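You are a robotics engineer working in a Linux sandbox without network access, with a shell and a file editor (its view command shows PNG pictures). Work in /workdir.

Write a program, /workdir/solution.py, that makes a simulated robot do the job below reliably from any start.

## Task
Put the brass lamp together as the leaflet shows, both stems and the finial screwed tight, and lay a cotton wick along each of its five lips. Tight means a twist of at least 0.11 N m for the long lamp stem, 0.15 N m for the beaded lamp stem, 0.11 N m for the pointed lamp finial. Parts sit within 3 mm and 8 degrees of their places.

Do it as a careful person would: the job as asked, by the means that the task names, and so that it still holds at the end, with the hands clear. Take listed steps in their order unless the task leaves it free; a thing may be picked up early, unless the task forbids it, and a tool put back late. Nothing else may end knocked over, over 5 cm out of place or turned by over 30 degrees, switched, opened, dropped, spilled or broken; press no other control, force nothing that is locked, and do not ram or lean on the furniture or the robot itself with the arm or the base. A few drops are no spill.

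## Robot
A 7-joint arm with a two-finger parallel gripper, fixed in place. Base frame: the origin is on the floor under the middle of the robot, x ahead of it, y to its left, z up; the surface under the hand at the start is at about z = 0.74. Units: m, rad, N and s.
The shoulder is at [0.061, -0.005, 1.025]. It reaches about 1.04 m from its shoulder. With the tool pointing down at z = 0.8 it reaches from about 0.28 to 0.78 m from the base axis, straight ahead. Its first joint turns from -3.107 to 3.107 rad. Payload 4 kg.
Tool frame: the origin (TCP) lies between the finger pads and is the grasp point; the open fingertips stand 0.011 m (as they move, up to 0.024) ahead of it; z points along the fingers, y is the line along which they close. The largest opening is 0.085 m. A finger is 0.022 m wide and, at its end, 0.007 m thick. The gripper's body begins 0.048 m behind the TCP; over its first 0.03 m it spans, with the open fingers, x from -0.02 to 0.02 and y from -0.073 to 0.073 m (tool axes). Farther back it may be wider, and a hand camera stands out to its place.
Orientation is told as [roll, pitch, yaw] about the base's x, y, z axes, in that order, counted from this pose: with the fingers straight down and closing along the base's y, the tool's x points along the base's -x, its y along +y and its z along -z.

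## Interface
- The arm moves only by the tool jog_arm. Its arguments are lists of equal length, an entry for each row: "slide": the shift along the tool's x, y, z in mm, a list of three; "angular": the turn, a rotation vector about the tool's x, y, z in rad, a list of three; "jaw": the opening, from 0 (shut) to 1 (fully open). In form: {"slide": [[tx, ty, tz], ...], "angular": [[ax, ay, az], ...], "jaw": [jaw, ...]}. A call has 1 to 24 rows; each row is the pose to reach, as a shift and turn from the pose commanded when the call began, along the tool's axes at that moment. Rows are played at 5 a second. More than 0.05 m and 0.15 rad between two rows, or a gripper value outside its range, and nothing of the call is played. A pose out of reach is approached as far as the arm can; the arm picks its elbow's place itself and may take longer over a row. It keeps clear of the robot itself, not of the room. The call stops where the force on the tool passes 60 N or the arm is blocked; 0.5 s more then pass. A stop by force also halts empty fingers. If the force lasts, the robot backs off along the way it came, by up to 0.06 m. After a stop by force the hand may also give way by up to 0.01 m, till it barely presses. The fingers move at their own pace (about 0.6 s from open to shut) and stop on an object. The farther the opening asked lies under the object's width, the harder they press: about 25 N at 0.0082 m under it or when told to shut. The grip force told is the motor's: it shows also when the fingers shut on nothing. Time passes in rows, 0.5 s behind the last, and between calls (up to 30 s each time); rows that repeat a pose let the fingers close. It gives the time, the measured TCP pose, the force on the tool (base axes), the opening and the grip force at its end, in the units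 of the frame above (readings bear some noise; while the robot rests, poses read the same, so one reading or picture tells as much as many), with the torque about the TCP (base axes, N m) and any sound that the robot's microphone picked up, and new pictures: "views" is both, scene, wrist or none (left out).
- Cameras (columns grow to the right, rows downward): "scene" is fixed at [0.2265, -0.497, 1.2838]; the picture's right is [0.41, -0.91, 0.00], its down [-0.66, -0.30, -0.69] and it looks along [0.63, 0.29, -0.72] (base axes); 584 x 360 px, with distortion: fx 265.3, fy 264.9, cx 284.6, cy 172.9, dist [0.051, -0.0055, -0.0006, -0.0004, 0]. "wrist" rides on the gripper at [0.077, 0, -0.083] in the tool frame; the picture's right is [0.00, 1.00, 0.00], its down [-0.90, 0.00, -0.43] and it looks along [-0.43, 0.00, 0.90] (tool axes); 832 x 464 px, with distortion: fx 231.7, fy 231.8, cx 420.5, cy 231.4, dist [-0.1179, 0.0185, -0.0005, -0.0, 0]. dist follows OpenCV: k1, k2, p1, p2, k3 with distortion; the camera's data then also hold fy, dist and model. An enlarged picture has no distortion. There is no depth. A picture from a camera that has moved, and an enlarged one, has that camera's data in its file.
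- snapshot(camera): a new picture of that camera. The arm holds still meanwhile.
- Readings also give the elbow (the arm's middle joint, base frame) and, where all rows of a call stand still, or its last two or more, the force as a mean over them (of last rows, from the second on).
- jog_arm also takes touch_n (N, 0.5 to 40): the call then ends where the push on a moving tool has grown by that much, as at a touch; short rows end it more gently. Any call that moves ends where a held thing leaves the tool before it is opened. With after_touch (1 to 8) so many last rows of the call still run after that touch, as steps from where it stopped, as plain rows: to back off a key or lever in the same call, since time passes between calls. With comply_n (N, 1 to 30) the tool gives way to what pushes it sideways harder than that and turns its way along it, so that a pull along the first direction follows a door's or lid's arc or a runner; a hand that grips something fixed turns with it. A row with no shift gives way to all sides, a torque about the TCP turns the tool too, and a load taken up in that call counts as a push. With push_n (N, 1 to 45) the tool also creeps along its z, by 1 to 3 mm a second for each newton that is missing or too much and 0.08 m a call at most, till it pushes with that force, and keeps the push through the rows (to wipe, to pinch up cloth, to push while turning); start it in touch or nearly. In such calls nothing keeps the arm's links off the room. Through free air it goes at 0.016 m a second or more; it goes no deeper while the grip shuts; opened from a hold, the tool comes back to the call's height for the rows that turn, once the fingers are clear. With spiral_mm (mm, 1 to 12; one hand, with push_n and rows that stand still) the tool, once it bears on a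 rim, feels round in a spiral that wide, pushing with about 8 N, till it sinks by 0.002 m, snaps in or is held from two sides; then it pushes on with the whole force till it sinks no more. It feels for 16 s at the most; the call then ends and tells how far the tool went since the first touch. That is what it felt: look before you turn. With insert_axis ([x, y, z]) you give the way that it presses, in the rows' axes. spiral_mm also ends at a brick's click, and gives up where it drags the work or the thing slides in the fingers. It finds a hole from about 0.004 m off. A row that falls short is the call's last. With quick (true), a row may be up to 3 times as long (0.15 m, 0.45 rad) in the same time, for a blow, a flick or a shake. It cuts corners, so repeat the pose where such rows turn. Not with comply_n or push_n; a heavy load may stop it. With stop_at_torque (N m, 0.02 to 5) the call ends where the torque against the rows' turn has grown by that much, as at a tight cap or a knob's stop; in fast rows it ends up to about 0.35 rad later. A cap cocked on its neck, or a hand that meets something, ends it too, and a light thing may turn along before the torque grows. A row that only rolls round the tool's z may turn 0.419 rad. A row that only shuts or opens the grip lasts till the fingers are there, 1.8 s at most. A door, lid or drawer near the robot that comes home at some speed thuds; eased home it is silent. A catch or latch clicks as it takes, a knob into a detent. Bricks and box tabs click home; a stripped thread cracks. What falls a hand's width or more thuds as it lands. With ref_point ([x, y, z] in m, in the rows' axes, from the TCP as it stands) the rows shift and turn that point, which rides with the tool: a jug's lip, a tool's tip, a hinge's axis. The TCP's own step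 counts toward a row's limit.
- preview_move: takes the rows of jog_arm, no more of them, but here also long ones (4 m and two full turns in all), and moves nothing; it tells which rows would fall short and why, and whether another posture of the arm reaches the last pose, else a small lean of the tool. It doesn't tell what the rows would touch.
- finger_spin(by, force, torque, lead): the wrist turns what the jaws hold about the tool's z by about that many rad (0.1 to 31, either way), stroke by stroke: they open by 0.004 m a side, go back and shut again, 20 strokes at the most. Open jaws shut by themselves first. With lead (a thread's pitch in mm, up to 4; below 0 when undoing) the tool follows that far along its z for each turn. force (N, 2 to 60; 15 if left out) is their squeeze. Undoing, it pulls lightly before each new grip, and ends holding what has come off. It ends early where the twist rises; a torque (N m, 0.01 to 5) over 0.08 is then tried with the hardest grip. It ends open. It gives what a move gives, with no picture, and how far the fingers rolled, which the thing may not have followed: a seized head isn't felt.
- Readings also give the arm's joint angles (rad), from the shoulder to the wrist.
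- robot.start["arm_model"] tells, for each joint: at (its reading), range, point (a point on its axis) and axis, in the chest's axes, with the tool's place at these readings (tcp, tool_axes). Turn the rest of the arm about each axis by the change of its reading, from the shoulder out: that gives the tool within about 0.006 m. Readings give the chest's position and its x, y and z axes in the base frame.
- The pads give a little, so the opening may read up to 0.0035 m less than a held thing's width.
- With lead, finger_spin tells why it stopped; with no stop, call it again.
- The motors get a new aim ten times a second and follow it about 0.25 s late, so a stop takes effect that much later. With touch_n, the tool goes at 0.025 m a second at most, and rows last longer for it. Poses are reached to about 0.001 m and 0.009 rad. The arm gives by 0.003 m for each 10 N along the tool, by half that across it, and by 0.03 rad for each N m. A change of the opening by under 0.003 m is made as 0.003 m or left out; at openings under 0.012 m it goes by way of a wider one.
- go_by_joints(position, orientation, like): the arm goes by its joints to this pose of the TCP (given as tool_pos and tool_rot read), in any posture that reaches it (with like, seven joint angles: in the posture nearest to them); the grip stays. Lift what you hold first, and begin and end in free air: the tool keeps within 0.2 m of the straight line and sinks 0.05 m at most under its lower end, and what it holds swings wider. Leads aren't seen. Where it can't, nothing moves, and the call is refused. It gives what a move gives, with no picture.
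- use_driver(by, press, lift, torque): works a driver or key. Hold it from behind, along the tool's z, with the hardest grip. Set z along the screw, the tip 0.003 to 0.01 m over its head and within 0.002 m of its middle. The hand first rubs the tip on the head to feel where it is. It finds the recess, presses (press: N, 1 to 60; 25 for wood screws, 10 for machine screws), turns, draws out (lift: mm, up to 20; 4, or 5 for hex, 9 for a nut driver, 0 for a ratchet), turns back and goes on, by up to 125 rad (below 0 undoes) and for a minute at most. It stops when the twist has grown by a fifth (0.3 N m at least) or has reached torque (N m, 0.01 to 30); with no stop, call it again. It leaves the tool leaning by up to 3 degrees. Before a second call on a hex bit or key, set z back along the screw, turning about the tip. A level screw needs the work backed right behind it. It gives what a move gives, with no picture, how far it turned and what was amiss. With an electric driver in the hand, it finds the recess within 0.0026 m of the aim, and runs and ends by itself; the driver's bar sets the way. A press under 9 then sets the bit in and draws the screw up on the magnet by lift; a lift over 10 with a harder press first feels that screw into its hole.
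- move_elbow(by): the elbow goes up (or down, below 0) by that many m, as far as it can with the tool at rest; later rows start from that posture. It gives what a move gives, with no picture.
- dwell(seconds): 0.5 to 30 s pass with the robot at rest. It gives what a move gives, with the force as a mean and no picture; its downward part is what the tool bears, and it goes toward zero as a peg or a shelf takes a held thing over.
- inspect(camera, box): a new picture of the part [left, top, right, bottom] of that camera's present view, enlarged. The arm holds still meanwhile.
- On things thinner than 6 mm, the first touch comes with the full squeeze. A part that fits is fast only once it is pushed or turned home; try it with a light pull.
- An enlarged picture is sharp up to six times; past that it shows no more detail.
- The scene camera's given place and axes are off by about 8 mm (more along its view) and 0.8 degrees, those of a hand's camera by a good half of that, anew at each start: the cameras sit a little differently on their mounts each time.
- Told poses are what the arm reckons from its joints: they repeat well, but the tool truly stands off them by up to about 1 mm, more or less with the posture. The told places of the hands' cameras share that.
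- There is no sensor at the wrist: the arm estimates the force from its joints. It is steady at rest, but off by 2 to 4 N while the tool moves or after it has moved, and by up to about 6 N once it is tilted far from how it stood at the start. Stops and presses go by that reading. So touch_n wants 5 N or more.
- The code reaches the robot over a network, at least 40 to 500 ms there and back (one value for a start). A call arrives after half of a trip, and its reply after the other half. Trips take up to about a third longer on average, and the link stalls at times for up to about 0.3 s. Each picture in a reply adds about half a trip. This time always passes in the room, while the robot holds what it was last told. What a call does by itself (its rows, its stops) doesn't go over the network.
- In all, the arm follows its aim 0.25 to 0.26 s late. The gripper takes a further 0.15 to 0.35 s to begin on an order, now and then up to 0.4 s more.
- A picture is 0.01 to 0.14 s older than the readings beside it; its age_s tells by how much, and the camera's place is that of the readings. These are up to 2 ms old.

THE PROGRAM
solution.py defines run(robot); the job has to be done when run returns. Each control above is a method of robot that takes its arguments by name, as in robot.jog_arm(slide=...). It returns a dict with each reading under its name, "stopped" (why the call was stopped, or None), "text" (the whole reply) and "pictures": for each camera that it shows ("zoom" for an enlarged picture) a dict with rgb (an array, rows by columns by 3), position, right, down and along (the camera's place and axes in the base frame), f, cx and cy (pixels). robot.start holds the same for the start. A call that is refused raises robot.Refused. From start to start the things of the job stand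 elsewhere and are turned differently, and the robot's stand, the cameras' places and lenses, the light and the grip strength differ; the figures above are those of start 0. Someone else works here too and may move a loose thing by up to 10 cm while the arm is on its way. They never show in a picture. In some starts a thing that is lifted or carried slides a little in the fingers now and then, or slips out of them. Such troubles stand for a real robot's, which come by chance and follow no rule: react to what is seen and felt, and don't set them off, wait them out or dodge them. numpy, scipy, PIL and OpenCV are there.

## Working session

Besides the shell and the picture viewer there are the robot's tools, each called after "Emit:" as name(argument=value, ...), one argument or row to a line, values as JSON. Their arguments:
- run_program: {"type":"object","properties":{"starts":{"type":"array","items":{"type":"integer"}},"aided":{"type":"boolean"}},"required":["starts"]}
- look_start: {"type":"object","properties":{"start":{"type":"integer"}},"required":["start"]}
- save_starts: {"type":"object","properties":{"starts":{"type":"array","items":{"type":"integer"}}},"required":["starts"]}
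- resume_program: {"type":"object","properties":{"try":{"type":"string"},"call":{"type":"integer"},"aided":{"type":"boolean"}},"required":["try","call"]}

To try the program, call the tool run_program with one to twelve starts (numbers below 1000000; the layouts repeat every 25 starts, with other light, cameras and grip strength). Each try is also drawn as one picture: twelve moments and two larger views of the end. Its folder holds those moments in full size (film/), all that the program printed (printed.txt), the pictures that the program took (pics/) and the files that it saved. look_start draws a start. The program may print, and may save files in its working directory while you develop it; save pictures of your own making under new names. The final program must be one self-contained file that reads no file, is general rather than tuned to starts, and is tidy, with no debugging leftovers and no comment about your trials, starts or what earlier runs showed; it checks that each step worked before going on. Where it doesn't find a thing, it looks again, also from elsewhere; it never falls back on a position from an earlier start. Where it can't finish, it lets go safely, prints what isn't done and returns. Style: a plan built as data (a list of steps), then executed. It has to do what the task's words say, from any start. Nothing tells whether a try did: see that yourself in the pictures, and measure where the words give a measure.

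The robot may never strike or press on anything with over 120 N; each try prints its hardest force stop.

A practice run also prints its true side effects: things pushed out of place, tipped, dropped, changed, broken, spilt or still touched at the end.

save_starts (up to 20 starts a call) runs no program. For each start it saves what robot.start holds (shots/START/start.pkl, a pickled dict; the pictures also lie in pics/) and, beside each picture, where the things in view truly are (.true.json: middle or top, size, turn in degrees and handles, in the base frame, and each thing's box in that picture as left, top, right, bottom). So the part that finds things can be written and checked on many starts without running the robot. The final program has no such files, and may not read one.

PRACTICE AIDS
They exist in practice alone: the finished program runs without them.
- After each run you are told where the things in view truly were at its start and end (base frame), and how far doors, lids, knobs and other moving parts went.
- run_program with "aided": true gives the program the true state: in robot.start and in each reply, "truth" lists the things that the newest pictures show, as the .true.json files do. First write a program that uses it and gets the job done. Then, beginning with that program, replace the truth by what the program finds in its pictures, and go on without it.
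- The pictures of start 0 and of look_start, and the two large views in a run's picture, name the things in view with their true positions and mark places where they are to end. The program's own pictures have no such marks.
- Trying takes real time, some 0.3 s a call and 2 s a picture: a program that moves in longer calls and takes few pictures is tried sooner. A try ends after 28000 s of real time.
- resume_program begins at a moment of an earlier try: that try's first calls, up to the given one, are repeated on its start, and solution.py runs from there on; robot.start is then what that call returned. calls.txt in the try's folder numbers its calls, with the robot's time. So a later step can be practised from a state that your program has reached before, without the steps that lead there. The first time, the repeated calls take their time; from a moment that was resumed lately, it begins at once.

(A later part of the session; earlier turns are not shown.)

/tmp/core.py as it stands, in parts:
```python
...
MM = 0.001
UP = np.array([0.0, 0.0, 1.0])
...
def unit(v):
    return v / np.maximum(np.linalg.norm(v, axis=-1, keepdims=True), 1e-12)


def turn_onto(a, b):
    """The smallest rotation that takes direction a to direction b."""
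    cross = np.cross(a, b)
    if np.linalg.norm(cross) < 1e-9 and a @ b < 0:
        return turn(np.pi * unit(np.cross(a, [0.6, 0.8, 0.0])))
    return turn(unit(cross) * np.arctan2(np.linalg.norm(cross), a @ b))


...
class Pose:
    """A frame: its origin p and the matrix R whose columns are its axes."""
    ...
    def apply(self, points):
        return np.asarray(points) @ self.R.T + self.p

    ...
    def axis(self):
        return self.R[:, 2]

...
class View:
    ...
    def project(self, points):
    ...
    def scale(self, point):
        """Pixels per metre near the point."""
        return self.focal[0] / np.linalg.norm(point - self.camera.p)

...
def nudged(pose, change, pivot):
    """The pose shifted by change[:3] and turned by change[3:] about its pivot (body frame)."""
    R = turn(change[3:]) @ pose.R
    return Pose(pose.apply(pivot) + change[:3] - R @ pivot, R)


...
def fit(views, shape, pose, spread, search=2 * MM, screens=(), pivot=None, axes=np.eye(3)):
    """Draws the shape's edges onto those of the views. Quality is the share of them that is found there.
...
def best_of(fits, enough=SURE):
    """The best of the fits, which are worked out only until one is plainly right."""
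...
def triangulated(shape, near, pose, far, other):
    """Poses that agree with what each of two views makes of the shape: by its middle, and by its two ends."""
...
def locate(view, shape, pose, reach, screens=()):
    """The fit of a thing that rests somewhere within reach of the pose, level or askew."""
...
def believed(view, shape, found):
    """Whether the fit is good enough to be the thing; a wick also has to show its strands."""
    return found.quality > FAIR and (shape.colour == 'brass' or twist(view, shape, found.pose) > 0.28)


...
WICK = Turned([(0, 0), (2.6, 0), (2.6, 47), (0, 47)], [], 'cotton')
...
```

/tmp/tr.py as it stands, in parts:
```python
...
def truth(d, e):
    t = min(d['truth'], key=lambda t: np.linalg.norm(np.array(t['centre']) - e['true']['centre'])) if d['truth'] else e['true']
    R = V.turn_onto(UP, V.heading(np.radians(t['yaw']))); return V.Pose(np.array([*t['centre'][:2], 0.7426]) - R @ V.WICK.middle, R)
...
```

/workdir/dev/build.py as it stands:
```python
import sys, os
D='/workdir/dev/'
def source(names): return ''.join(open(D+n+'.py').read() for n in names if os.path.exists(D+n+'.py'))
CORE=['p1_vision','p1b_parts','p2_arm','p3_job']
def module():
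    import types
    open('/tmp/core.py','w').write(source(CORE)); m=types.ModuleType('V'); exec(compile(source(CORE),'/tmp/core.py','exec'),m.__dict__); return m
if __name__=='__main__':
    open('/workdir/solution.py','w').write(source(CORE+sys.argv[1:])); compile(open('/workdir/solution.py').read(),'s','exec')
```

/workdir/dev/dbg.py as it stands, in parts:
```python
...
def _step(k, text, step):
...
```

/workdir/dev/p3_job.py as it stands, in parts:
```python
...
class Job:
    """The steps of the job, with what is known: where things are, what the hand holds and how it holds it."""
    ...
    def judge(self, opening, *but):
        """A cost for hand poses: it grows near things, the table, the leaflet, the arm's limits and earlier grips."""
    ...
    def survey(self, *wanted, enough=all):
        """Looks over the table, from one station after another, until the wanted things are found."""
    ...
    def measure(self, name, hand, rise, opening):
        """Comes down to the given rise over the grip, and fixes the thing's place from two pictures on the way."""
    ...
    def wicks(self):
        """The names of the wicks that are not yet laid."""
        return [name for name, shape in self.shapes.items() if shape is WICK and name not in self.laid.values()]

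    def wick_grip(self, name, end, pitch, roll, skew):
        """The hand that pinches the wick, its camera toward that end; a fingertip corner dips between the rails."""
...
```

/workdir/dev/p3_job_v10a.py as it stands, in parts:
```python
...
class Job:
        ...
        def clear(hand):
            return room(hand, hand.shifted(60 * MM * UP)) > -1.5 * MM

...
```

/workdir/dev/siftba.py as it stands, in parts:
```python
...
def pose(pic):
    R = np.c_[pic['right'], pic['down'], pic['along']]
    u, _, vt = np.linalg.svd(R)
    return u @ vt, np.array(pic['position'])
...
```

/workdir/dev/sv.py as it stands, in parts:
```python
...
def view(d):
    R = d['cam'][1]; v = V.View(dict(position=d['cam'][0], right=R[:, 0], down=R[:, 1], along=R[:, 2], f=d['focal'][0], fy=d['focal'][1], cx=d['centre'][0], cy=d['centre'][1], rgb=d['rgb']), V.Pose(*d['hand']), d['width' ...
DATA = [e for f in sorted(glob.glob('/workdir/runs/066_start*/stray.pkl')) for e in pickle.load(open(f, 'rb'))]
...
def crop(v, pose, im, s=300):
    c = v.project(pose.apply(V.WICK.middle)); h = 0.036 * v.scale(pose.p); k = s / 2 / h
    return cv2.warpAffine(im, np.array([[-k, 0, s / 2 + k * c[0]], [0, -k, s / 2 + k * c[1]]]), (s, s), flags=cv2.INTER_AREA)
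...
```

```bash
cd /workdir; cat > /tmp/ev.py <<'EOF'
import sys, time; sys.path.insert(0,'/workdir/dev'); sys.path.insert(0,'/tmp')
from sv import *
from tr import truth
W = V.WICK
def err(p, t):
    a = t.axis; b = np.cross(UP, a); d = p.apply(W.middle) - t.apply(W.middle); s = np.sign(p.axis @ a)
    return np.array([d @ a / MM, d @ b / MM, d[2] / MM, np.degrees(s * p.axis @ b), np.degrees(s * p.axis[2])])
def good(e): return abs(e[0]) < 2.5 and abs(e[1]) < 2 and abs(e[2]) < 2 and abs(e[3]) < 5 and abs(e[4]) < 4
def base(far, near, pose, table):
    f = V.locate(far, W, pose, 25 * MM)
    if f.quality < V.SURE and not V.believed(far, W, f): return None, 'far %.2f' % f.quality
    n = V.locate(near, W, f.pose, 10 * MM)
    if n.quality < V.SURE and not V.believed(near, W, n): return None, 'near %.2f' % n.quality
    starts = V.triangulated(W, near, n.pose, far, f.pose) + [n.pose]
    j = V.best_of(V.fit([near, far], W, s, [4 * MM] * 3 + [0.1, 0.1, 0.2], 2 * MM) for s in starts)
    if j.quality < V.FAIR or np.linalg.norm(j.pose.apply(W.middle) - f.pose.apply(W.middle)) > 20 * MM: return None, 'moved %.2f' % j.quality
    return j.pose, '%.2f %.2f %.2f' % (f.quality, n.quality, j.quality)
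def evaluate(method, idx=None, show=True):
    ok = miss = wrong = 0; t0 = time.time(); E = []
    for i, e in enumerate(DATA):
        if idx is not None and i not in idx: continue
        rng = np.random.default_rng(i); far, near = view(e['far']), view(e['near']); t = truth(e['near'], e)
        start = V.nudged(t, np.r_[rng.normal(0, 3 * MM, 2), abs(rng.normal(0, 4 * MM)), rng.normal(0, 0.05, 3)], W.middle)
        p, note = method(far, near, start, e['near']['table'])
        if p is None: miss += 1; show and print(i, 'MISS', note, e['choice'])
        else:
            x = err(p, t)
            if good(x): ok += 1; E.append(x)
            else: wrong += 1; show and print(i, 'WRONG', np.round(x, 1), note)
    print('ok', ok, 'miss', miss, 'wrong', wrong, 'time %.1f' % (time.time() - t0), 'mean', np.round(np.mean(E, 0), 2), 'sd', np.round(np.std(E, 0), 2))
if __name__ == '__main__': evaluate(base)
EOF
python3 /tmp/ev.py
```

```text
0 WRONG [-0.1 -1.   0.4 -2.6 -5. ] 0.76 0.82 0.80
1 WRONG [ 1.3 -2.4 -2.3 -1.3 -2.7] 0.77 0.84 0.82
2 MISS far 0.52 (1, 0.35, 0, -0.6)
3 WRONG [ 1.2 -0.7 -1.6 -0.3 -4.1] 0.59 0.77 0.68
4 MISS near 0.71 (1, 0.17, 0, -0.6)
6 WRONG [ 0.4 -0.4  5.3  0.7 14.3] 0.56 0.64 0.65
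7 WRONG [-0.  -0.2  5.   1.2 15. ] 0.77 0.66 0.72
8 WRONG [-0.2 -0.9  5.6  0.1 15.4] 0.77 0.79 0.90
9 WRONG [ 0.3 -0.9  5.3  0.2 15.6] 0.80 0.88 0.89
10 WRONG [-3.9 -3.4  1.8  4.5 -3.7] 0.69 0.75 0.69
11 MISS far 0.49 (1, 0.35, 0, 0)
12 MISS far 0.48 (1, 0.17, 0, -0.6)
13 WRONG [ -0.4   1.7  -0.2   2.4 -13.9] 0.62 0.56 0.55
14 WRONG [ -0.2  -0.9   2.9   1.1 -12.6] 0.58 0.65 0.63
16 WRONG [  0.4  -3.1  -3.9  -6.4 -10. ] 0.62 0.61 0.56
17 WRONG [  0.8  -2.9  -3.5  -6.3 -11.5] 0.58 0.79 0.68
22 MISS near 0.52 (-1, 0.52, 0, 0.6)
25 MISS near 0.59 (-1, 0.17, 0, 0)
27 WRONG [-1.1 -0.5 -0.2 -1.4  4.1] 0.76 0.73 0.74
28 MISS near 0.69 (-1, 0.35, 0, 0)
31 MISS far 0.48 (-1, 0.35, 0, 1.5707963267948966)
32 MISS far 0.42 (-1, 0.52, 0, 1.5707963267948966)
33 MISS far 0.46 (1, 0.35, 0, -0.6)
34 MISS near 0.73 (-1, 0.52, 0, 0)
37 MISS near 0.49 (-1, 0.35, 0, 1.5707963267948966)
39 WRONG [-3.1  1.3 -2.5 -0.8  4.9] 0.51 0.60 0.52
45 MISS near 0.63 (1, 0.52, 0, 0)
46 MISS far 0.45 (-1, 0.35, 0, 1.5707963267948966)
47 MISS far 0.49 (1, 0.52, 0, 0)
48 WRONG [ 0.7 -0.4 -1.2  3.2  4.8] 0.69 0.72 0.69
49 MISS far 0.55 (1, 0.52, 0, -0.6)
50 WRONG [ 0.4  0.6 -1.3 -2.6  6.7] 0.69 0.84 0.77
52 WRONG [ 1.5 -0.1  0.8  2.4 -6.7] 0.77 0.76 0.67
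53 WRONG [ 2.9  0.5 -1.2  1.7 -5.5] 0.71 0.72 0.62
55 WRONG [ 2.4  0.9 -0.8 -0.8 -4.2] 0.78 0.72 0.75
57 WRONG [ 1.   1.1  0.  -2.2 -4.7] 0.75 0.85 0.79
59 MISS far 0.47 (1, 0.17, 0, -0.6)
60 WRONG [ 2.3 -0.1 -0.6 -0.3 -7.2] 0.55 0.71 0.64
62 WRONG [ 1.7 -1.4 -0.3 -5.1 -8.6] 0.51 0.69 0.57
63 MISS far 0.47 (1, 0.17, 0, 1.5707963267948966)
67 MISS far 0.52 (1, 0.35, 0, -0.6)
69 MISS far 0.41 (1, 0.17, 0, -0.6)
70 WRONG [-0.3 -1.6 -1.8 -4.6 -6.9] 0.53 0.65 0.56
74 MISS far 0.50 (1, 0.35, 0, 1.5707963267948966)
78 WRONG [ -5.3  24.5 -23.2   1.4  -1.6] 0.68 0.74 0.53
ok 35 miss 21 wrong 24 time 21.2 mean [ 0.38 -0.04 -0.19  0.28 -0.33] sd [0.76 0.48 0.61 0.92 2.19]
```

```bash
cd /workdir; cat > /tmp/show.py <<'EOF'
import sys; sys.path.insert(0,'/workdir/dev'); sys.path.insert(0,'/tmp')
from sv import *
from tr import truth
idx = [int(a) for a in sys.argv[1:]]; rows = []
for k in ('far', 'near'):
    rows.append([crop(view(DATA[i][k]), truth(DATA[i][k], DATA[i]), DATA[i][k]['rgb'], 260) for i in idx])
n = (len(idx) + 1) // 2
cv2.imwrite('/tmp/a.png', np.vstack([np.hstack(rows[0][:n]), np.hstack(rows[1][:n]), np.hstack(rows[0][n:]), np.hstack(rows[1][n:])])[:, :, ::-1])
EOF
python3 /tmp/show.py 2 8 11 16 22 31 39 46 53 62 69 78
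```

```text
(no output)
```

View /tmp/a.png

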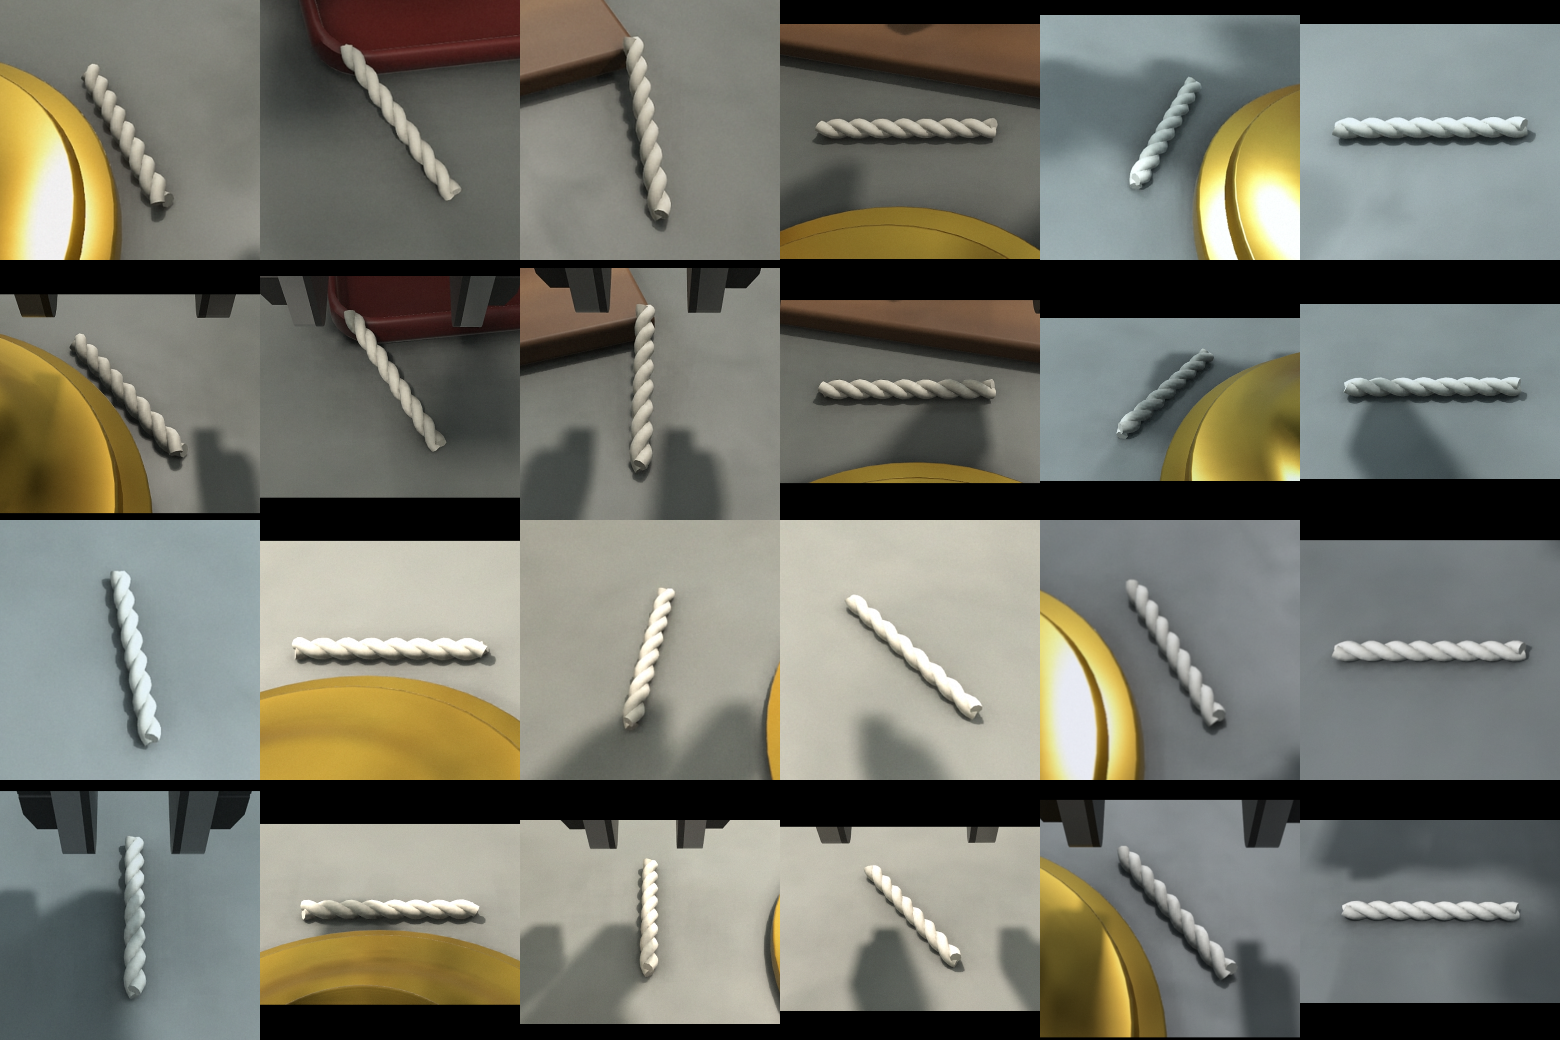

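```bash
cd /workdir; cat > /tmp/t2.py <<'EOF'
import sys; sys.path.insert(0,'/tmp')
from ev import *
from scipy.ndimage import gaussian_filter1d
from scipy.optimize import minimize
PAR = dict(P=6.05, H=-2.6, R=2.0, phis=np.linspace(-1.2, 1.2, 7), coherent=False, soft=0.15, L=47)
def waves(view, mids, axes):
    """complex response for many poses"""
    s = np.arange(-PAR['L'] / 2 + 0.25, PAR['L'] / 2, 0.75) * MM; phi = PAR['phis'][:, None]
    side = V.unit(np.cross(axes, view.camera.p - mids)); front = np.cross(side, axes)
    ring = PAR['R'] * MM * (np.cos(phi) * front[:, None] + np.sin(phi) * side[:, None])
    pts = mids[:, None, None] + ring[:, :, None] + s[:, None] * axes[:, None, None]
    if 'shade' not in view.maps:
        sh = np.log(view.colours.sum(2) + 20); k = view.scale(mids[0]) * MM
        sh = cv2.GaussianBlur(sh, (0, 0), 0.35 * k); view.maps['shade'] = sh
    sh = cv2.remap(view.maps['shade'], view.project(pts).reshape(-1, len(s), 2).astype(np.float32), None, cv2.INTER_LINEAR, borderMode=cv2.BORDER_REPLICATE).reshape(pts.shape[:3])
    sh -= gaussian_filter1d(sh, 3.3)
    sh = np.tanh(sh / PAR['soft'])
    c = (sh * np.exp(2j * np.pi * s / (PAR['P'] * MM) + 1j * PAR['H'] * phi)).mean((1, 2))
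    ref = V.unit(np.cross(axes, UP)); ang = np.arctan2(np.sum(front * ref, 1), np.sum(front * np.cross(ref, axes), 1))
    return c * np.exp(-3j * ang * PAR.get('sg', 1))
def score(views, X):
    mids = X[:, :3]; axes = np.c_[np.cos(X[:, 3]) * np.cos(X[:, 4]), np.sin(X[:, 3]) * np.cos(X[:, 4]), np.sin(X[:, 4])]
    C = np.array([waves(v, mids, axes) for v in views])
    return np.abs(C.mean(0)) if PAR['coherent'] else np.abs(C).mean(0)
def topose(x):
    a = np.array([np.cos(x[3]) * np.cos(x[4]), np.sin(x[3]) * np.cos(x[4]), np.sin(x[4])]); R = V.turn_onto(UP, a); return V.Pose(x[:3] - R @ W.middle, R)
def tox(p): return np.r_[p.apply(W.middle), np.arctan2(p.axis[1], p.axis[0]), np.arcsin(p.axis[2])]
def cem(views, x, sd, table=None, rounds=10, n=300):
    rng = np.random.default_rng(0); cov = np.diag(np.square(sd))
    for r in range(rounds):
        X = rng.multivariate_normal(x, cov, n)
        if table is not None: X[:, 2] = np.maximum(X[:, 2], table + 2.6 * MM + 23 * MM * np.abs(np.sin(X[:, 4])))
        s = score(views, X); el = X[np.argsort(-s)[:n // 10]]; cov = 0.3 * cov + 0.7 * np.cov(el.T) ; x = el.mean(0)
    return x, score(views, x[None])[0]
if __name__ == '__main__':
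    idx = [i for i in range(0, 80, 2) if not 5 <= i < 15]
    VS = [(view(DATA[i]['far']), view(DATA[i]['near']), truth(DATA[i]['near'], DATA[i]), DATA[i]['near']['table']) for i in idx]
    for upd in (dict(), dict(coherent=True, sg=1), dict(coherent=True, sg=-1), dict(coherent=False, soft=0.05), dict(soft=1.0)):
        PAR.update(upd); E = []; S = []; t0 = time.time()
        for far, near, t, table in VS:
            x, s = cem([far, near], tox(t), [2 * MM, 2 * MM, 2 * MM, 0.05, 0.05], rounds=8, n=200); E.append(err(topose(x), t)); S.append(s)
        print(upd, 'mean', np.round(np.mean(E, 0), 2), 'sd', np.round(np.std(E, 0), 2), 'score', np.round(np.percentile(S, [0, 50, 100]), 2), '%.1f s' % ((time.time() - t0) / len(VS)))
EOF
python3 /tmp/t2.py
```

```text
{} mean [-0.02 -0.08  0.31  0.2   0.09] sd [1.2  0.84 0.71 0.57 0.71] score [0.2  0.29 0.42] 0.1 s
{'coherent': True, 'sg': 1} mean [-0.08 -0.01 -0.01  0.22  0.09] sd [1.16 0.73 0.66 0.51 0.59] score [0.19 0.29 0.42] 0.1 s
{'coherent': True, 'sg': -1} mean [-0.45 -0.42  1.8  -0.57  0.1 ] sd [2.66 1.2  2.11 0.85 1.22] score [0.14 0.24 0.42] 0.1 s
{'coherent': False, 'soft': 0.05} mean [0.05 0.11 0.1  0.27 0.06] sd [0.79 0.92 0.68 0.54 0.57] score [0.36 0.44 0.54] 0.1 s
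{'soft': 1.0} mean [-0.1  -0.25  0.01  0.17  0.25] sd [1.93 0.86 0.76 0.54 0.73] score [0.03 0.06 0.1 ] 0.1 s
```

```bash
cd /workdir; cat > /tmp/t3.py <<'EOF'
import sys; sys.path.insert(0,'/tmp')
from t2 import *
idx = [i for i in range(0, 80, 2) if not 5 <= i < 15]
VS = [(view(DATA[i]['far']), view(DATA[i]['near']), truth(DATA[i]['near'], DATA[i]), DATA[i]['near']['table']) for i in idx]
B = dict(PAR, soft=0.05)
for upd in (dict(), dict(soft=0.025), dict(soft=0.035), dict(coherent=True), dict(H=-2.2), dict(H=-3.0), dict(H=-1.8), dict(P=6.0), dict(P=6.15), dict(R=2.4, H=-3), dict(R=1.6, H=-2.2), dict(phis=np.linspace(-1.0, 1.0, 5)), dict(phis=np.linspace(-1.4, 1.4, 7)), dict(L=45), dict(L=49)):
    PAR.update(B); PAR.update(upd); E = []; S = []; Z = []
    for far, near, t, table in VS:
        x, s = cem([far, near], tox(t), [2 * MM, 2 * MM, 2 * MM, 0.05, 0.05], rounds=9, n=200); E.append(err(topose(x), t)); S.append(s); Z.append((x[2] - table) / MM)
    print({k: v for k, v in upd.items()}, 'mean', np.round(np.mean(E, 0), 2), 'sd', np.round(np.std(E, 0), 2), 'z %.2f %.2f' % (np.mean(Z), np.std(Z)), 'score', np.round(np.percentile(S, [0, 50, 100]), 3))
EOF
python3 /tmp/t3.py
```

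```text
{} mean [0.06 0.1  0.07 0.28 0.07] sd [0.82 0.95 0.73 0.53 0.58] z 3.48 0.75 score [0.365 0.443 0.542]
{'soft': 0.025} mean [ 0.02  0.06 -0.1   0.33  0.01] sd [0.89 0.89 0.86 0.5  0.6 ] z 3.31 0.84 score [0.414 0.513 0.56 ]
{'soft': 0.035} mean [0.1  0.05 0.06 0.31 0.07] sd [0.83 0.95 0.65 0.54 0.6 ] z 3.48 0.69 score [0.398 0.485 0.553]
{'coherent': True} mean [-0.03  0.1  -0.06  0.25  0.11] sd [0.85 0.76 0.55 0.53 0.5 ] z 3.35 0.52 score [0.363 0.443 0.54 ]
{'H': -2.2} mean [ 0.13 -0.08 -0.63  0.49  0.  ] sd [1.43 1.32 1.46 0.64 0.76] z 2.78 1.51 score [0.38  0.462 0.562]
{'H': -3.0} mean [-0.07  0.1   0.26  0.13  0.08] sd [0.92 0.88 0.87 0.5  0.69] z 3.67 0.84 score [0.325 0.43  0.492]
{'H': -1.8} mean [ 0.13 -0.19 -1.27  0.56  0.06] sd [1.85 1.77 2.34 0.93 1.05] z 2.14 2.38 score [0.388 0.468 0.585]
{'P': 6.0} mean [0.07 0.08 0.12 0.42 0.14] sd [0.88 0.91 0.71 0.48 0.54] z 3.53 0.74 score [0.366 0.442 0.543]
{'P': 6.15} mean [ 0.05 -0.01 -0.31  0.08 -0.08] sd [0.92 1.06 1.04 0.7  1.05] z 3.10 1.00 score [0.365 0.442 0.538]
{'R': 2.4, 'H': -3} mean [-0.05 -0.02 -0.04  0.15  0.06] sd [0.92 0.84 0.58 0.42 0.59] z 3.37 0.61 score [0.364 0.444 0.523]
{'R': 1.6, 'H': -2.2} mean [ 0.21  0.09 -0.06  0.43  0.13] sd [1.08 1.08 1.49 0.65 0.99] z 3.35 1.51 score [0.338 0.43  0.551]
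{'phis': array([-1. , -0.5,  0. ,  0.5,  1. ])} mean [ 0.2   0.04 -0.1   0.48  0.07] sd [0.8  0.94 0.95 0.65 0.86] z 3.31 1.00 score [0.356 0.447 0.556]
{'phis': array([-1.4       , -0.93333333, -0.46666667,  0.        ,  0.46666667,
        0.93333333,  1.4       ])} mean [0.06 0.07 0.21 0.11 0.15] sd [0.88 0.81 0.56 0.5  0.63] z 3.62 0.58 score [0.338 0.425 0.5  ]
{'L': 45} mean [0.27 0.12 0.24 0.13 0.23] sd [1.03 0.83 0.76 0.5  0.63] z 3.65 0.76 score [0.37  0.465 0.55 ]
{'L': 49} mean [ 0.28  0.09 -0.05  0.37  0.13] sd [1.34 0.98 0.95 0.61 0.71] z 3.36 0.96 score [0.353 0.435 0.528]
```

```bash
cd /workdir; cat dev/twistset.py; echo -----; cat dev/twist2.py; echo ----; cat dev/ws.py; echo ---; cat dev/dbg.py; ls /tmp/*.pkl; ls shots | wc -l; ls runs/058_start70/pics | wc -l; ls runs/058_start70/pics | sed -n 200,210p; cat runs/058_start70/pics/$(ls runs/058_start70/pics | grep zoom.json | tail -1)
```

```text
import sys,pickle,json,glob,re,os; sys.path.insert(0,'/workdir/dev')
import yawtest,tools,numpy as np,cv2
from multiprocessing import Pool
V=yawtest.V; MM=V.MM
def one(args):
    run,state=args; out=[]
    pics=sorted((int(os.path.basename(f).split('_')[0]),os.path.basename(f).split('_')[1][:-4]) for f in glob.glob(f'/workdir/runs/{run}/pics/*.png') if 'scene' not in f)
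    wides=[k for k,t in pics if t=='wrist' and k>150][:6]; D=dict(pics)
    for k in wides:
        wide,lamp,pose=yawtest.load(run,k,state,0.085); wide.distance=max(wide.camera.p[2]-0.74,0.1)
        B=list(V.blobs(wide,'cotton',0.755))+[p for p in V.blobs(wide,'cotton',0.955) if np.linalg.norm(p.mean(0)[:2]-pose.p[:2])<0.062]
        j=k+1
        while D.get(j)=='zoom' and B:
            v,_,_=yawtest.load(run,j,state,0.085)
            pts=min(B,key=lambda p:np.linalg.norm(v.project(p.mean(0))-v.size/2)); v.distance=v.camera.p[2]-pts[0,2]
            for score,p in V.guesses(v,V.WICK,pts)[:2]:
                if score>0.45:
                    f=V.locate(v,V.WICK,p,4*MM)
                    if f.quality>0.4:
                        out.append(dict(run=run,k=j,q=f.quality,p=f.pose.p,R=f.pose.R,state=state,dist=v.distance,z=pts[0,2]))
                    break
            j+=1
    return out
if __name__=='__main__':
    jobs=[(os.path.basename(r),r+'/state8.pkl') for r in sorted(glob.glob('/workdir/runs/04[689]_*')+glob.glob('/workdir/runs/052_*')) if os.path.exists(r+'/state8.pkl')]
    jobs+=[('051_start21','/workdir/runs/052_start21/state8.pkl'),('051_start14','/workdir/runs/052_start14/state8.pkl')]
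    with Pool(6) as P: res=sum(P.map(one,jobs),[])
    pickle.dump(res,open('/tmp/tw.pkl','wb')); print(len(res))
-----
import sys,pickle,json,glob,re,os; sys.path.insert(0,'/workdir/dev')
import yawtest,liptest,tools,numpy as np,cv2
from scipy.ndimage import gaussian_filter1d
V=yawtest.V; MM=V.MM; UP=V.UP
def lines(view,shape,pose,offs):
    along=np.arange(3*MM,shape.height-3*MM,0.4*MM)
    across=V.unit(np.cross(pose.axis,view.camera.p-pose.p))
    pts=pose.apply(along[:,None]*UP)+np.array(offs)[:,None,None]*MM*across
    px=view.project(pts).astype(np.float32)
    shade=np.log(cv2.remap(view.colours,px,None,cv2.INTER_LINEAR).sum(2)+20)
    shade-=gaussian_filter1d(shade,6)
    waves=np.exp(2j*np.pi*along/(np.arange(5.5,7.0,0.1)[:,None]*MM))
    return 2*np.abs(shade@waves.T/len(along))**2/(shade.var(1)[:,None]+0.01**2)
res=pickle.load(open('/tmp/tw.pkl','rb')); rows=[]
def crop(v,pose):
    a,b=v.project(pose.apply([[0,0,-0.006],[0,0,0.053]])); d=(b-a); n=np.array([-d[1],d[0]])/np.linalg.norm(d); L=np.linalg.norm(d)
    M=cv2.getAffineTransform(np.float32([a,b,a+n*L*0.15]),np.float32([[20,0],[20,130],[20+19.5,0]])); return cv2.warpAffine(np.ascontiguousarray(v.rgb),M,(40,130))
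for r in res:
    v,_,_=yawtest.load(r['run'],r['k'],r['state'],0.085); pose=V.Pose(r['p'],r['R'])
    L=lines(v,V.WICK,pose,[-2.2,-1.5,0,1.5,2.2]); rows.append((r['run'],r['k'],r['q'],L[2].max(),L[1:4].mean(0).max(),L[[0,2,4]].mean(0).max(),L.mean(0).max(),crop(v,pose)))
for run,ks in (('051_start21',(302,306,543,547,550)),('051_start14',(391,495,552))):
    for k in ks:
        v,g,lip=liptest.lipfit(run,k,f'/workdir/runs/052_{run[4:]}/state9.pkl'); L=lines(v,V.WICK,g.pose,[-2.2,-1.5,0,1.5,2.2])
        rows.append((run,k,g.quality,L[2].max(),L[1:4].mean(0).max(),L[[0,2,4]].mean(0).max(),L.mean(0).max(),crop(v,g.pose)))
rows.sort(key=lambda r:r[6]); pickle.dump(rows,open('/tmp/tw2.pkl','wb'))
low=[r for r in rows if min(r[3:7])<0.36]; print(len(rows),len(low))
ims=[]
for r in low[:120]:
    im=np.zeros((190,46,3),np.uint8); im[:130,:40]=r[7]
    for i,x in enumerate((r[2],r[3],r[5],r[6])): cv2.putText(im,'%02d'%(100*x),(6,143+14*i),0,0.45,(255,255,0) if i else (0,255,0),1)
    ims.append(im)
tools.mont(ims,30)
----
import sys,re,numpy as np
num=lambda s:[float(x) for x in re.findall(r'-?\d+\.?\d*',s)]
for r in sys.argv[1:]:
    rel={};first={};last={};n={}
    for l in open(f'/workdir/runs/{r}/dbg.txt'):
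        m=re.match(r'\[\d+\] RELEASE (\d) (.*)',l)
        if m: rel[int(m[1])]=num(m[2]); first.pop(int(m[1]),0)
        m=re.match(r'\[\d+\] wick (\d) (\[.*)',l)
        if m: v=num(m[2]); first.setdefault(int(m[1]),v); last[int(m[1])]=v
    print(r[4:],' | '.join('%d: r%4.1f,%4.1f f%4.1f,%4.1f e%4.1f,%4.1f,%2.0f'%(k,*rel.get(k,[9,9])[:2],*first[k][:2],*last[k][:2],last[k][4]) for k in (2,3,1,4,0) if k in last))
---


# ================= DEBUG TAIL (not part of the final program)
import time as _time, pickle as _pickle, sys as _sys
np.set_printoptions(suppress=True, precision=2, linewidth=200)
_LOG = open('dbg.txt', 'w'); _N = [0]; _TRUTH = {}; _JOB = [None]; _VIEWS = []
_NAMES = {'lamp': 'lamp foot', 'long stem': 'long lamp stem', 'ring': 'lamp ring', 'beaded stem': 'beaded lamp stem', 'dish': 'round drip dish', 'bowl': 'star oil bowl', 'finial': 'pointed lamp finial'}
def _log(*a): print(f'[{_N[0]}]', *a, file=_LOG, flush=True)
def _shape_name(s): return next((k for k, v in globals().items() if v is s and k.isupper()), 'LAMP%d' % len(getattr(s, 'members', [])))
_LAST = {}; _REL = [None]; _T0 = [0]
def _watch(n, r):
    job = _JOB[0]; T = [t for t in r.get('truth', []) if 'centre' in t]
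    if job is None or not T: return
    hand = Pose(r['tool_pos'], Rotation.from_euler('xyz', r['tool_rot']).as_matrix() @ FINGERS_DOWN) if 'tool_pos' in r else job.arm.hand
    near = None
    if job.held:
        key = _NAMES.get(job.held, 'cotton wick'); c = [t for t in T if t['name'] == key]
        if c and job.arm.opening == 0 and r.get('width', 0) < job.arm.width + 0.003:
            near = min(c, key=lambda t: np.linalg.norm(hand.p - t['centre'])); rel = hand.inverse().apply(near['centre']) * 1000
            if _REL[0] is None or np.linalg.norm(rel - _REL[0]) > 2.0:
                _log('   INHAND' if _REL[0] is None else '   SLID', key, rel, 'tilt', near.get('tilt'), 'by', rel - (rel if _REL[0] is None else _REL[0]), 'z %.0f' % (hand.p[2] * 1000), 'dt %.1f' % (job.arm.reply['t'] - _T0[0])); _REL[0] = rel
    else: _REL[0] = None; _T0[0] = r.get('t', _T0[0])
    for t in T:
        if t['name'] == 'cotton wick' or 'napkin' in t['name']: continue
        c = np.array(t['centre']); old = _LAST.get(t['name']); _LAST[t['name']] = None if t is near else c
        if old is not None and t is not near and np.linalg.norm(c - old) > 0.008: _log('   MOVED', t['name'], old * 1000, c * 1000, 'tilt', t.get('tilt'), 'hand', hand.p * 1000)
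class _Spy:
    def __init__(self, robot): self._r = robot; self.start = robot.start; self.Refused = robot.Refused
    def __getattr__(self, n):
        f = getattr(self._r, n)
        def g(**k):
            r = f(**k); _N[0] += 1
            if n in ('snapshot', 'inspect'):
                _TRUTH.clear(); _TRUTH['all'] = r.get('truth', [])
            _watch(n, r)
            if r.get('stopped') or n == 'finger_spin' or 'out of reach' in r['text'] or 'sound' in r['text']:
                _log(n, 'STOP', str(r.get('stopped'))[:70], {a: r[a] for a in r if a in ('t', 'tool_pos', 'width', 'wrist_force', 'fingers rolled', 'strokes', 'sound', 'sounds')}, ('REACH ' + ' | '.join(l[:260] for l in r['text'].splitlines() if 'reach' in l) + str(r['joint angles']) + str(r['elbow']) + str(r['tool_rot'])) if 'out of reach' in r['text'] else '')
            return r
        return g
def _draw(view, shape, pose, screens=()):
    im = view.rgb.copy(); p, px, n = outline(view, shape, pose, screens)
    if len(p):
        sp = max(1.5, (0.35 if shape.colour == 'brass' else 1.2) * MM * view.scale(pose.p)); d, w = view.edges(px, n, sp, shape.colour)
        for q, dd, ww in zip(px, d, w): cv2.circle(im, (int(q[0] * 16), int(q[1] * 16)), 20, (0, 255, 255) if abs(dd) < sp / 2 and ww > 0.3 else (255, 0, 255), -1, cv2.LINE_AA, 4)
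    return im
_fit0 = fit; _FITS = []
def fit(views, shape, pose, spread, search=2 * MM, screens=(), *a, **k):
    f = _fit0(views, shape, pose, spread, search, screens, *a, **k); _FITS.append((f, views[0], shape, screens)); return f
def _report(tag):
    if not _FITS: return
    f, view, shape, screens = max(_FITS, key=lambda e: (e[0].quality - 0.35) * e[0].count); n = len(_FITS); _FITS.clear()
    mid = f.pose.apply(UP * shape.height / 2) if not isinstance(shape, Stack) else f.pose.apply(UP * 0.025)
    T = [t for t in _TRUTH.get('all', []) if 'centre' in t]
    t = min(T, key=lambda t: np.linalg.norm(mid - t['centre'])) if T else None
    _log(f'{tag} {_shape_name(shape)} q{f.quality:.2f} n{f.count} x{n}', f.pose.p * 1000, 'tilt %.1f' % np.degrees(f.pose.tilt), *((t['name'].split()[-1], (mid - t['centre']) * 1000, t.get('tilt')) if t else ()))
    cv2.imwrite(f'd{_N[0]:03d}_{tag}.jpg', _draw(view, shape, f.pose, screens)[::-1, ::-1, ::-1])
def _wrap(cls, name, after=None):
    f = getattr(cls, name)
    def g(self, *a, **k):
        _FITS.clear()
        try: return f(self, *a, **k)
        except Trouble as e: _log('TROUBLE', name, e); raise
        finally:
            _report(name)
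            if after: after(self)
    setattr(cls, name, g)
for _n in ('identify', 'sight', 'measure', 'sight_lamp'):
    if hasattr(Job, _n): _wrap(Job, _n)
_wrap(Job, 'check_hold', lambda j: j.held and _log('   hold', j.hold.p * 1000, 'axis', j.hold.axis * 57.3, 'w', j.arm.width))
_on0 = Job.on_stud
def _on(self, name):
    r = _on0(self, name); _report('on_stud'); _log('   on_stud', name, None if r is None else r.p * 1000); return r
Job.on_stud = _on
_settle0 = Arm.settle
def _settle(self, goal, *a):
    n = _N[0]; _settle0(self, goal, *a); m = self.hand.inverse() @ goal
    if np.linalg.norm(m.p) > 0.7 * MM: _log('settle', _N[0] - n, m.p * 1000, turn_vector(m.R) * 57.3)
Arm.settle = _settle
def _state(job): return dict(shapes={k: ([(_shape_name(s), p.p, p.R) for s, p in v.members] if isinstance(v, Stack) else _shape_name(v)) for k, v in job.shapes.items()}, places={k: (v.p, v.R) for k, v in job.places.items()}, mount=(job.arm.mount.p, job.arm.mount.R), table=job.table, back=job.back, laid=job.laid, call=_N[0], start={k: v for k, v in job.robot.start.items() if k != 'truth'})
def _step(k, text, step):
    def g(job, *a):
        _JOB[0] = job; _log('=====', k, text, 't', job.arm.reply['t'], 'cpu %.0f' % _time.process_time(), 'q', np.array(job.arm.reply['joint angles']))
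        if not job.held: _pickle.dump(_state(job), open(f'state{k}.pkl', 'wb'))
        try: step(job, *a)
        except Trouble as e: _log('TROUBLE', text, e); raise
        if k == 1: _log('mount', job.arm.mount.p * 1000, turn_vector(job.arm.mount.R) * 57.3, job.places['lamp'].p * 1000)
        if k == 0: _log({n: (p.p * 1000).round().tolist() for n, p in job.places.items()})
        _pickle.dump(_state(job), open(f'state{k + 1}.pkl', 'wb'))
    return g
PLAN = [(t, _step(k, t, s), a) for k, (t, s, a) in enumerate(PLAN)]
_run0 = run
def run(robot):
    import io, contextlib
    out = io.StringIO()
    with contextlib.redirect_stdout(out): _run0(_Spy(robot))
    lines = out.getvalue().splitlines(); _log('END', lines); print(len(lines), 'troubles;', lines[-1][:90] if lines else '')
_jaws0 = Arm.jaws
def _jaws(self, o):
    _jaws0(self, o); _log('   jaws %.1f -> %.1f' % (o * 1000, self.width * 1000), self.hand.p * 1000)
Arm.jaws = _jaws
_in0 = Job.in_lip
def _true_off(job, number):
    lip = job.lip(number); T = _TRUTH.get('all', [])
    foot = [t for t in T if t['name'] == 'star oil bowl']; W = [np.array(t['centre']) for t in T if t['name'] == 'cotton wick']
    if not W: return None
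    w = min(W, key=lambda w: np.linalg.norm(w - lip.p)); return lip.inverse().apply(w) * 1000
def _in(self, number):
    r = _in0(self, number); _report('in_lip')
    _log('wick', number, *((r.apply(WICK.middle) * 1000, r.axis * 57.3) if r is not None else ('NONE',)), 'true', _true_off(self, number)); return r
Job.in_lip = _in
if hasattr(Job, 'check_wick_hold'):
    _cw0 = Job.check_wick_hold
    def _cw(self):
        _FITS.clear(); h0 = self.hold; b = self.hold.apply(WICK.middle) * 1000; r = _cw0(self); v = _FITS[0][1]; _pickle.dump(dict(rgb=v.rgb, cam=(v.camera.p, v.camera.R), focal=v.focal, centre=v.centre, hand=(v.hand.p, v.hand.R), width=v.width, grey=self.arm.grey, distance=v.distance, hold=(h0.p, h0.R)), open(f'hold{_N[0]}.pkl', 'wb')); _report('wickhold'); r = r or self.hold
        _log('   wickhold', b, r.apply(WICK.middle) * 1000, r.axis * 57.3)
    Job.check_wick_hold = _cw
_lg0 = Job.let_go
def _lg(self, gap):
    if self.held.startswith('wick') and self.arm.hand.p[2] > 0.95:
        n = min(range(5), key=lambda n: np.linalg.norm(self.lip(n).p - self.arm.hand.p)); rel = self.lip(n).inverse() @ self.arm.hand @ self.hold
        _log('RELEASE', n, rel.apply(WICK.middle) * 1000, rel.axis * 57.3, 'roll %.1f' % (57.3 * self.arm.hand.R[2, 1]))
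    _lg0(self, gap)
Job.let_go = _lg
_wu0 = Job.way_up
def _wu(self, hand, level, opening):
    r = _wu0(self, hand, level, opening)
    if len(r) > 1:
        g = self.gauge(opening); st = self.arm.drawn_in(hand.shifted(UP * max(level - hand.p[2], 0)))
        _log('DETOUR', (hand.p - self.places['lamp'].p) * 1000, 'lift %.0f' % (1000 * (r[0].p - hand.p)[2]), (r[1].p - r[0].p) * 1000, 'room start %.0f straight %.0f legs %.0f %.0f' % tuple(1000 * x for x in (g(hand, hand), g(hand, st), g(hand, *r[:2]), g(*r[1:]))))
    return r
Job.way_up = _wu
/tmp/tw.pkl
/tmp/tw2.pkl
/tmp/wsim.pkl
/tmp/yaw.pkl
25
974
354_zoom.png
356_zoom.json
356_zoom.png
367_zoom.json
367_zoom.png
368_zoom.json
368_zoom.png
371_zoom.json
371_zoom.png
373_zoom.json
373_zoom.png
{"position": [0.525, 0.1132, 1.0452], "right": [0.9722, 0.2344, -0.0001], "down": [0.1501, -0.6223, 0.7682], "along": [0.18, -0.7468, -0.6402], "f": 1187.9, "cx": 426.5, "cy": 274.3, "age_s": 0.039}
```

```bash
cd /workdir; cp dev/p1_vision.py dev/p1_vision_v10a.py; cp dev/p3_job.py dev/p3_job_v10b.py
cat > dev/railset.py <<'EOF'
_DATA = []
def _pack(job, v, pose):
    W = [t for t in _TRUTH['all'] if t['name'] == 'cotton wick']
    return dict(rgb=v.rgb, cam=(v.camera.p, v.camera.R), focal=v.focal, centre=v.centre, hand=(v.hand.p, v.hand.R), width=v.width, grey=job.arm.grey, distance=v.distance, truth=W, pose=(pose.p, pose.R), table=job.table, lamp=job.places['lamp'].p)
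_SEEN = []
_si0 = Job.sight
def _si(self, name, reach=15 * MM):
    before = self.places[name]; v = _si0(self, name, reach)
    if name.startswith('wick'): _SEEN.append(_pack(self, v, before))
    return v
Job.sight = _si
def _rail(job, k):
    if k == 0: job.survey(*job.wicks())
    loose = [n for n in job.wicks() if n in job.places]; name = loose[k]; judge = job.judge(0.016, *loose); job.tried.clear()
    pitch = (0.17, 0.17, 0.31, 0.17, 0.45)[k]
    end = sorted((1, -1), key=lambda e: judge(job.wick_grip(name, e, pitch, 0, 0)))[0]; out = job.places[name].axis * end
    hand = lambda: job.wick_grip(name, np.sign(job.places[name].axis @ out), pitch, 0, 0)
    job.measure(name, hand, 28 * MM * UP, 0.016); p = job.places[name]
    t = min(_SEEN[-1]['truth'], key=lambda t: np.linalg.norm(p.apply(WICK.middle) - t['centre']))
    _DATA.append(dict(far=_SEEN[-2], near=_SEEN[-1], choice=(end, pitch), k=k, true=t, fit=(p.p, p.R)))
    _pickle.dump(_DATA, open('rails.pkl', 'wb'))
PLAN = PLAN[:2] + [(f's{k}', _step(20 + k, f's{k}', _rail), (k,)) for k in range(5)]
ATTEMPTS = 2
EOF
python3 dev/build.py dbg railset; cat dev/yawtest.py | head -30; cat dev/liptest.py | head -30
```

```text
import sys,pickle,json,glob; sys.path.insert(0,'/workdir/dev')
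import build,tools,numpy as np,cv2
V=build.module(); MM=V.MM
def load(run,k,state,width):
    st=pickle.load(open(state,'rb'))
    class R: start=st['start']
    arm=V.Arm(R); arm.mount=V.Pose(*st['mount'])
    f=glob.glob(f'/workdir/runs/{run}/pics/{k:03d}_[zw]*.json'); f=[x for x in f if 'true' not in x][0]
    j=json.load(open(f)); j['rgb']=cv2.imread(f.replace('.json','.png'))[:,:,::-1]
    v=V.View(j); arm.hand=v.told@arm.bracket.inverse(); arm.width=width
    v=arm.view(j); v.distance=v.camera.p[2]-0.9
    lamp=V.Stack([(getattr(V,n),V.Pose(p,R_)) for n,p,R_ in st['shapes']['lamp']])
    return v,lamp,V.Pose(*st['places']['lamp'])
if __name__=='__main__':
    ims=[]
    for k,w in ((376,0.005),(378,0.005),(387,0.06),(391,0.06)):
        v,lamp,pose=load('051_start14',k,'/workdir/runs/052_start14/state9.pkl',w)
        pose=pose.shifted([0,-0.0003,0])
        bowl=[p for s,p in lamp.members if s is V.BOWL][0]
        res=[]
        for sw in np.arange(-0.6,0.62,0.06):
            f=V.fit([v],lamp,pose@V.upright([0,0,0],sw),[3*MM,3*MM,0.3*MM,0.002,0.002,0.1],2*MM,[],lamp.height*V.UP)
            g=V.fit([v],V.BOWL,f.pose@bowl,[0]*6,0.1*MM,[(s,f.pose@p) for s,p in lamp.members if s is V.FINIAL])
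            res.append((np.degrees(V.wrap((f.pose@bowl).yaw,V.BOWL.period)),f.quality,f.count,g.quality,g.count,f))
        print(k,' | '.join('%.0f %.2f/%d %.2f/%d'%r[:5] for r in res))
        b=max(res,key=lambda r:r[1]); ims.append(tools.draw(V,v,[(lamp,b[-1].pose)]))
    tools.mont(ims,2)
import sys,pickle,json,glob,re; sys.path.insert(0,'/workdir/dev')
import yawtest,tools,numpy as np,cv2
V=yawtest.V; MM=V.MM
def lipfit(run,k,state,shift=(0,0,0)):
    """k: zoom of lamp, k+1: zoom of lip"""
    v,lamp,pose=yawtest.load(run,k,state,0.06)
    f=V.best_of((V.fit([v],lamp,pose@V.upright([0,0,0],sw),[3*MM,3*MM,0.3*MM,0.002,0.002,0.1],2*MM,[],lamp.height*V.UP) for sw in sorted(np.arange(-0.6,0.62,0.06),key=abs)),0.72)
    bowl=f.pose@[p for s,p in lamp.members if s is V.BOWL][0]
    w,_,_=yawtest.load(run,k+1,state,0.06)
    cam=np.arctan2(*(w.camera.p-bowl.p)[1::-1])
    lip=V.upright(bowl.p,cam+V.wrap(bowl.yaw-cam,V.BOWL.period))@V.Pose(V.LIP_MIDDLE,V.turn([0,-V.LIP_SLOPE,0]))
    w.distance=w.camera.p[2]-lip.p[2]
    pose=lip@V.Pose([-V.WICK.height/2,0,0],V.turn([0,np.pi/2,0]))
    starts=(V.overlap(w,V.WICK,V.nudged(pose,np.r_[0,0,0,s*V.UP],V.WICK.middle),10*MM)[1] for s in (0,0.12,-0.12))
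    g=V.best_of(V.fit([w],V.WICK,s,[4*MM,4*MM,0.5*MM,0,0.02,0.1],axes=lip.R) for s in starts)
    return w,g,lip
if __name__=='__main__':
    ims=[]
    for run,ks in (('051_start21',(302,306,543,547,550,555,558)),('051_start14',(391,495,552))):
        for k in ks:
            w,g,lip=lipfit(run,k,f'/workdir/runs/052_{run[4:]}/state9.pkl')
            print(run,k,'q %.2f twist %.2f'%(g.quality,V.twist(w,V.WICK,g.pose)),(lip.inverse()@g.pose).apply(V.WICK.middle)*1000)
            c=w.project(lip.p).astype(int); ims.append(w.rgb[:,max(c[0]-80,0):c[0]+80][::-1,::-1])
    tools.mont(ims,10)
```

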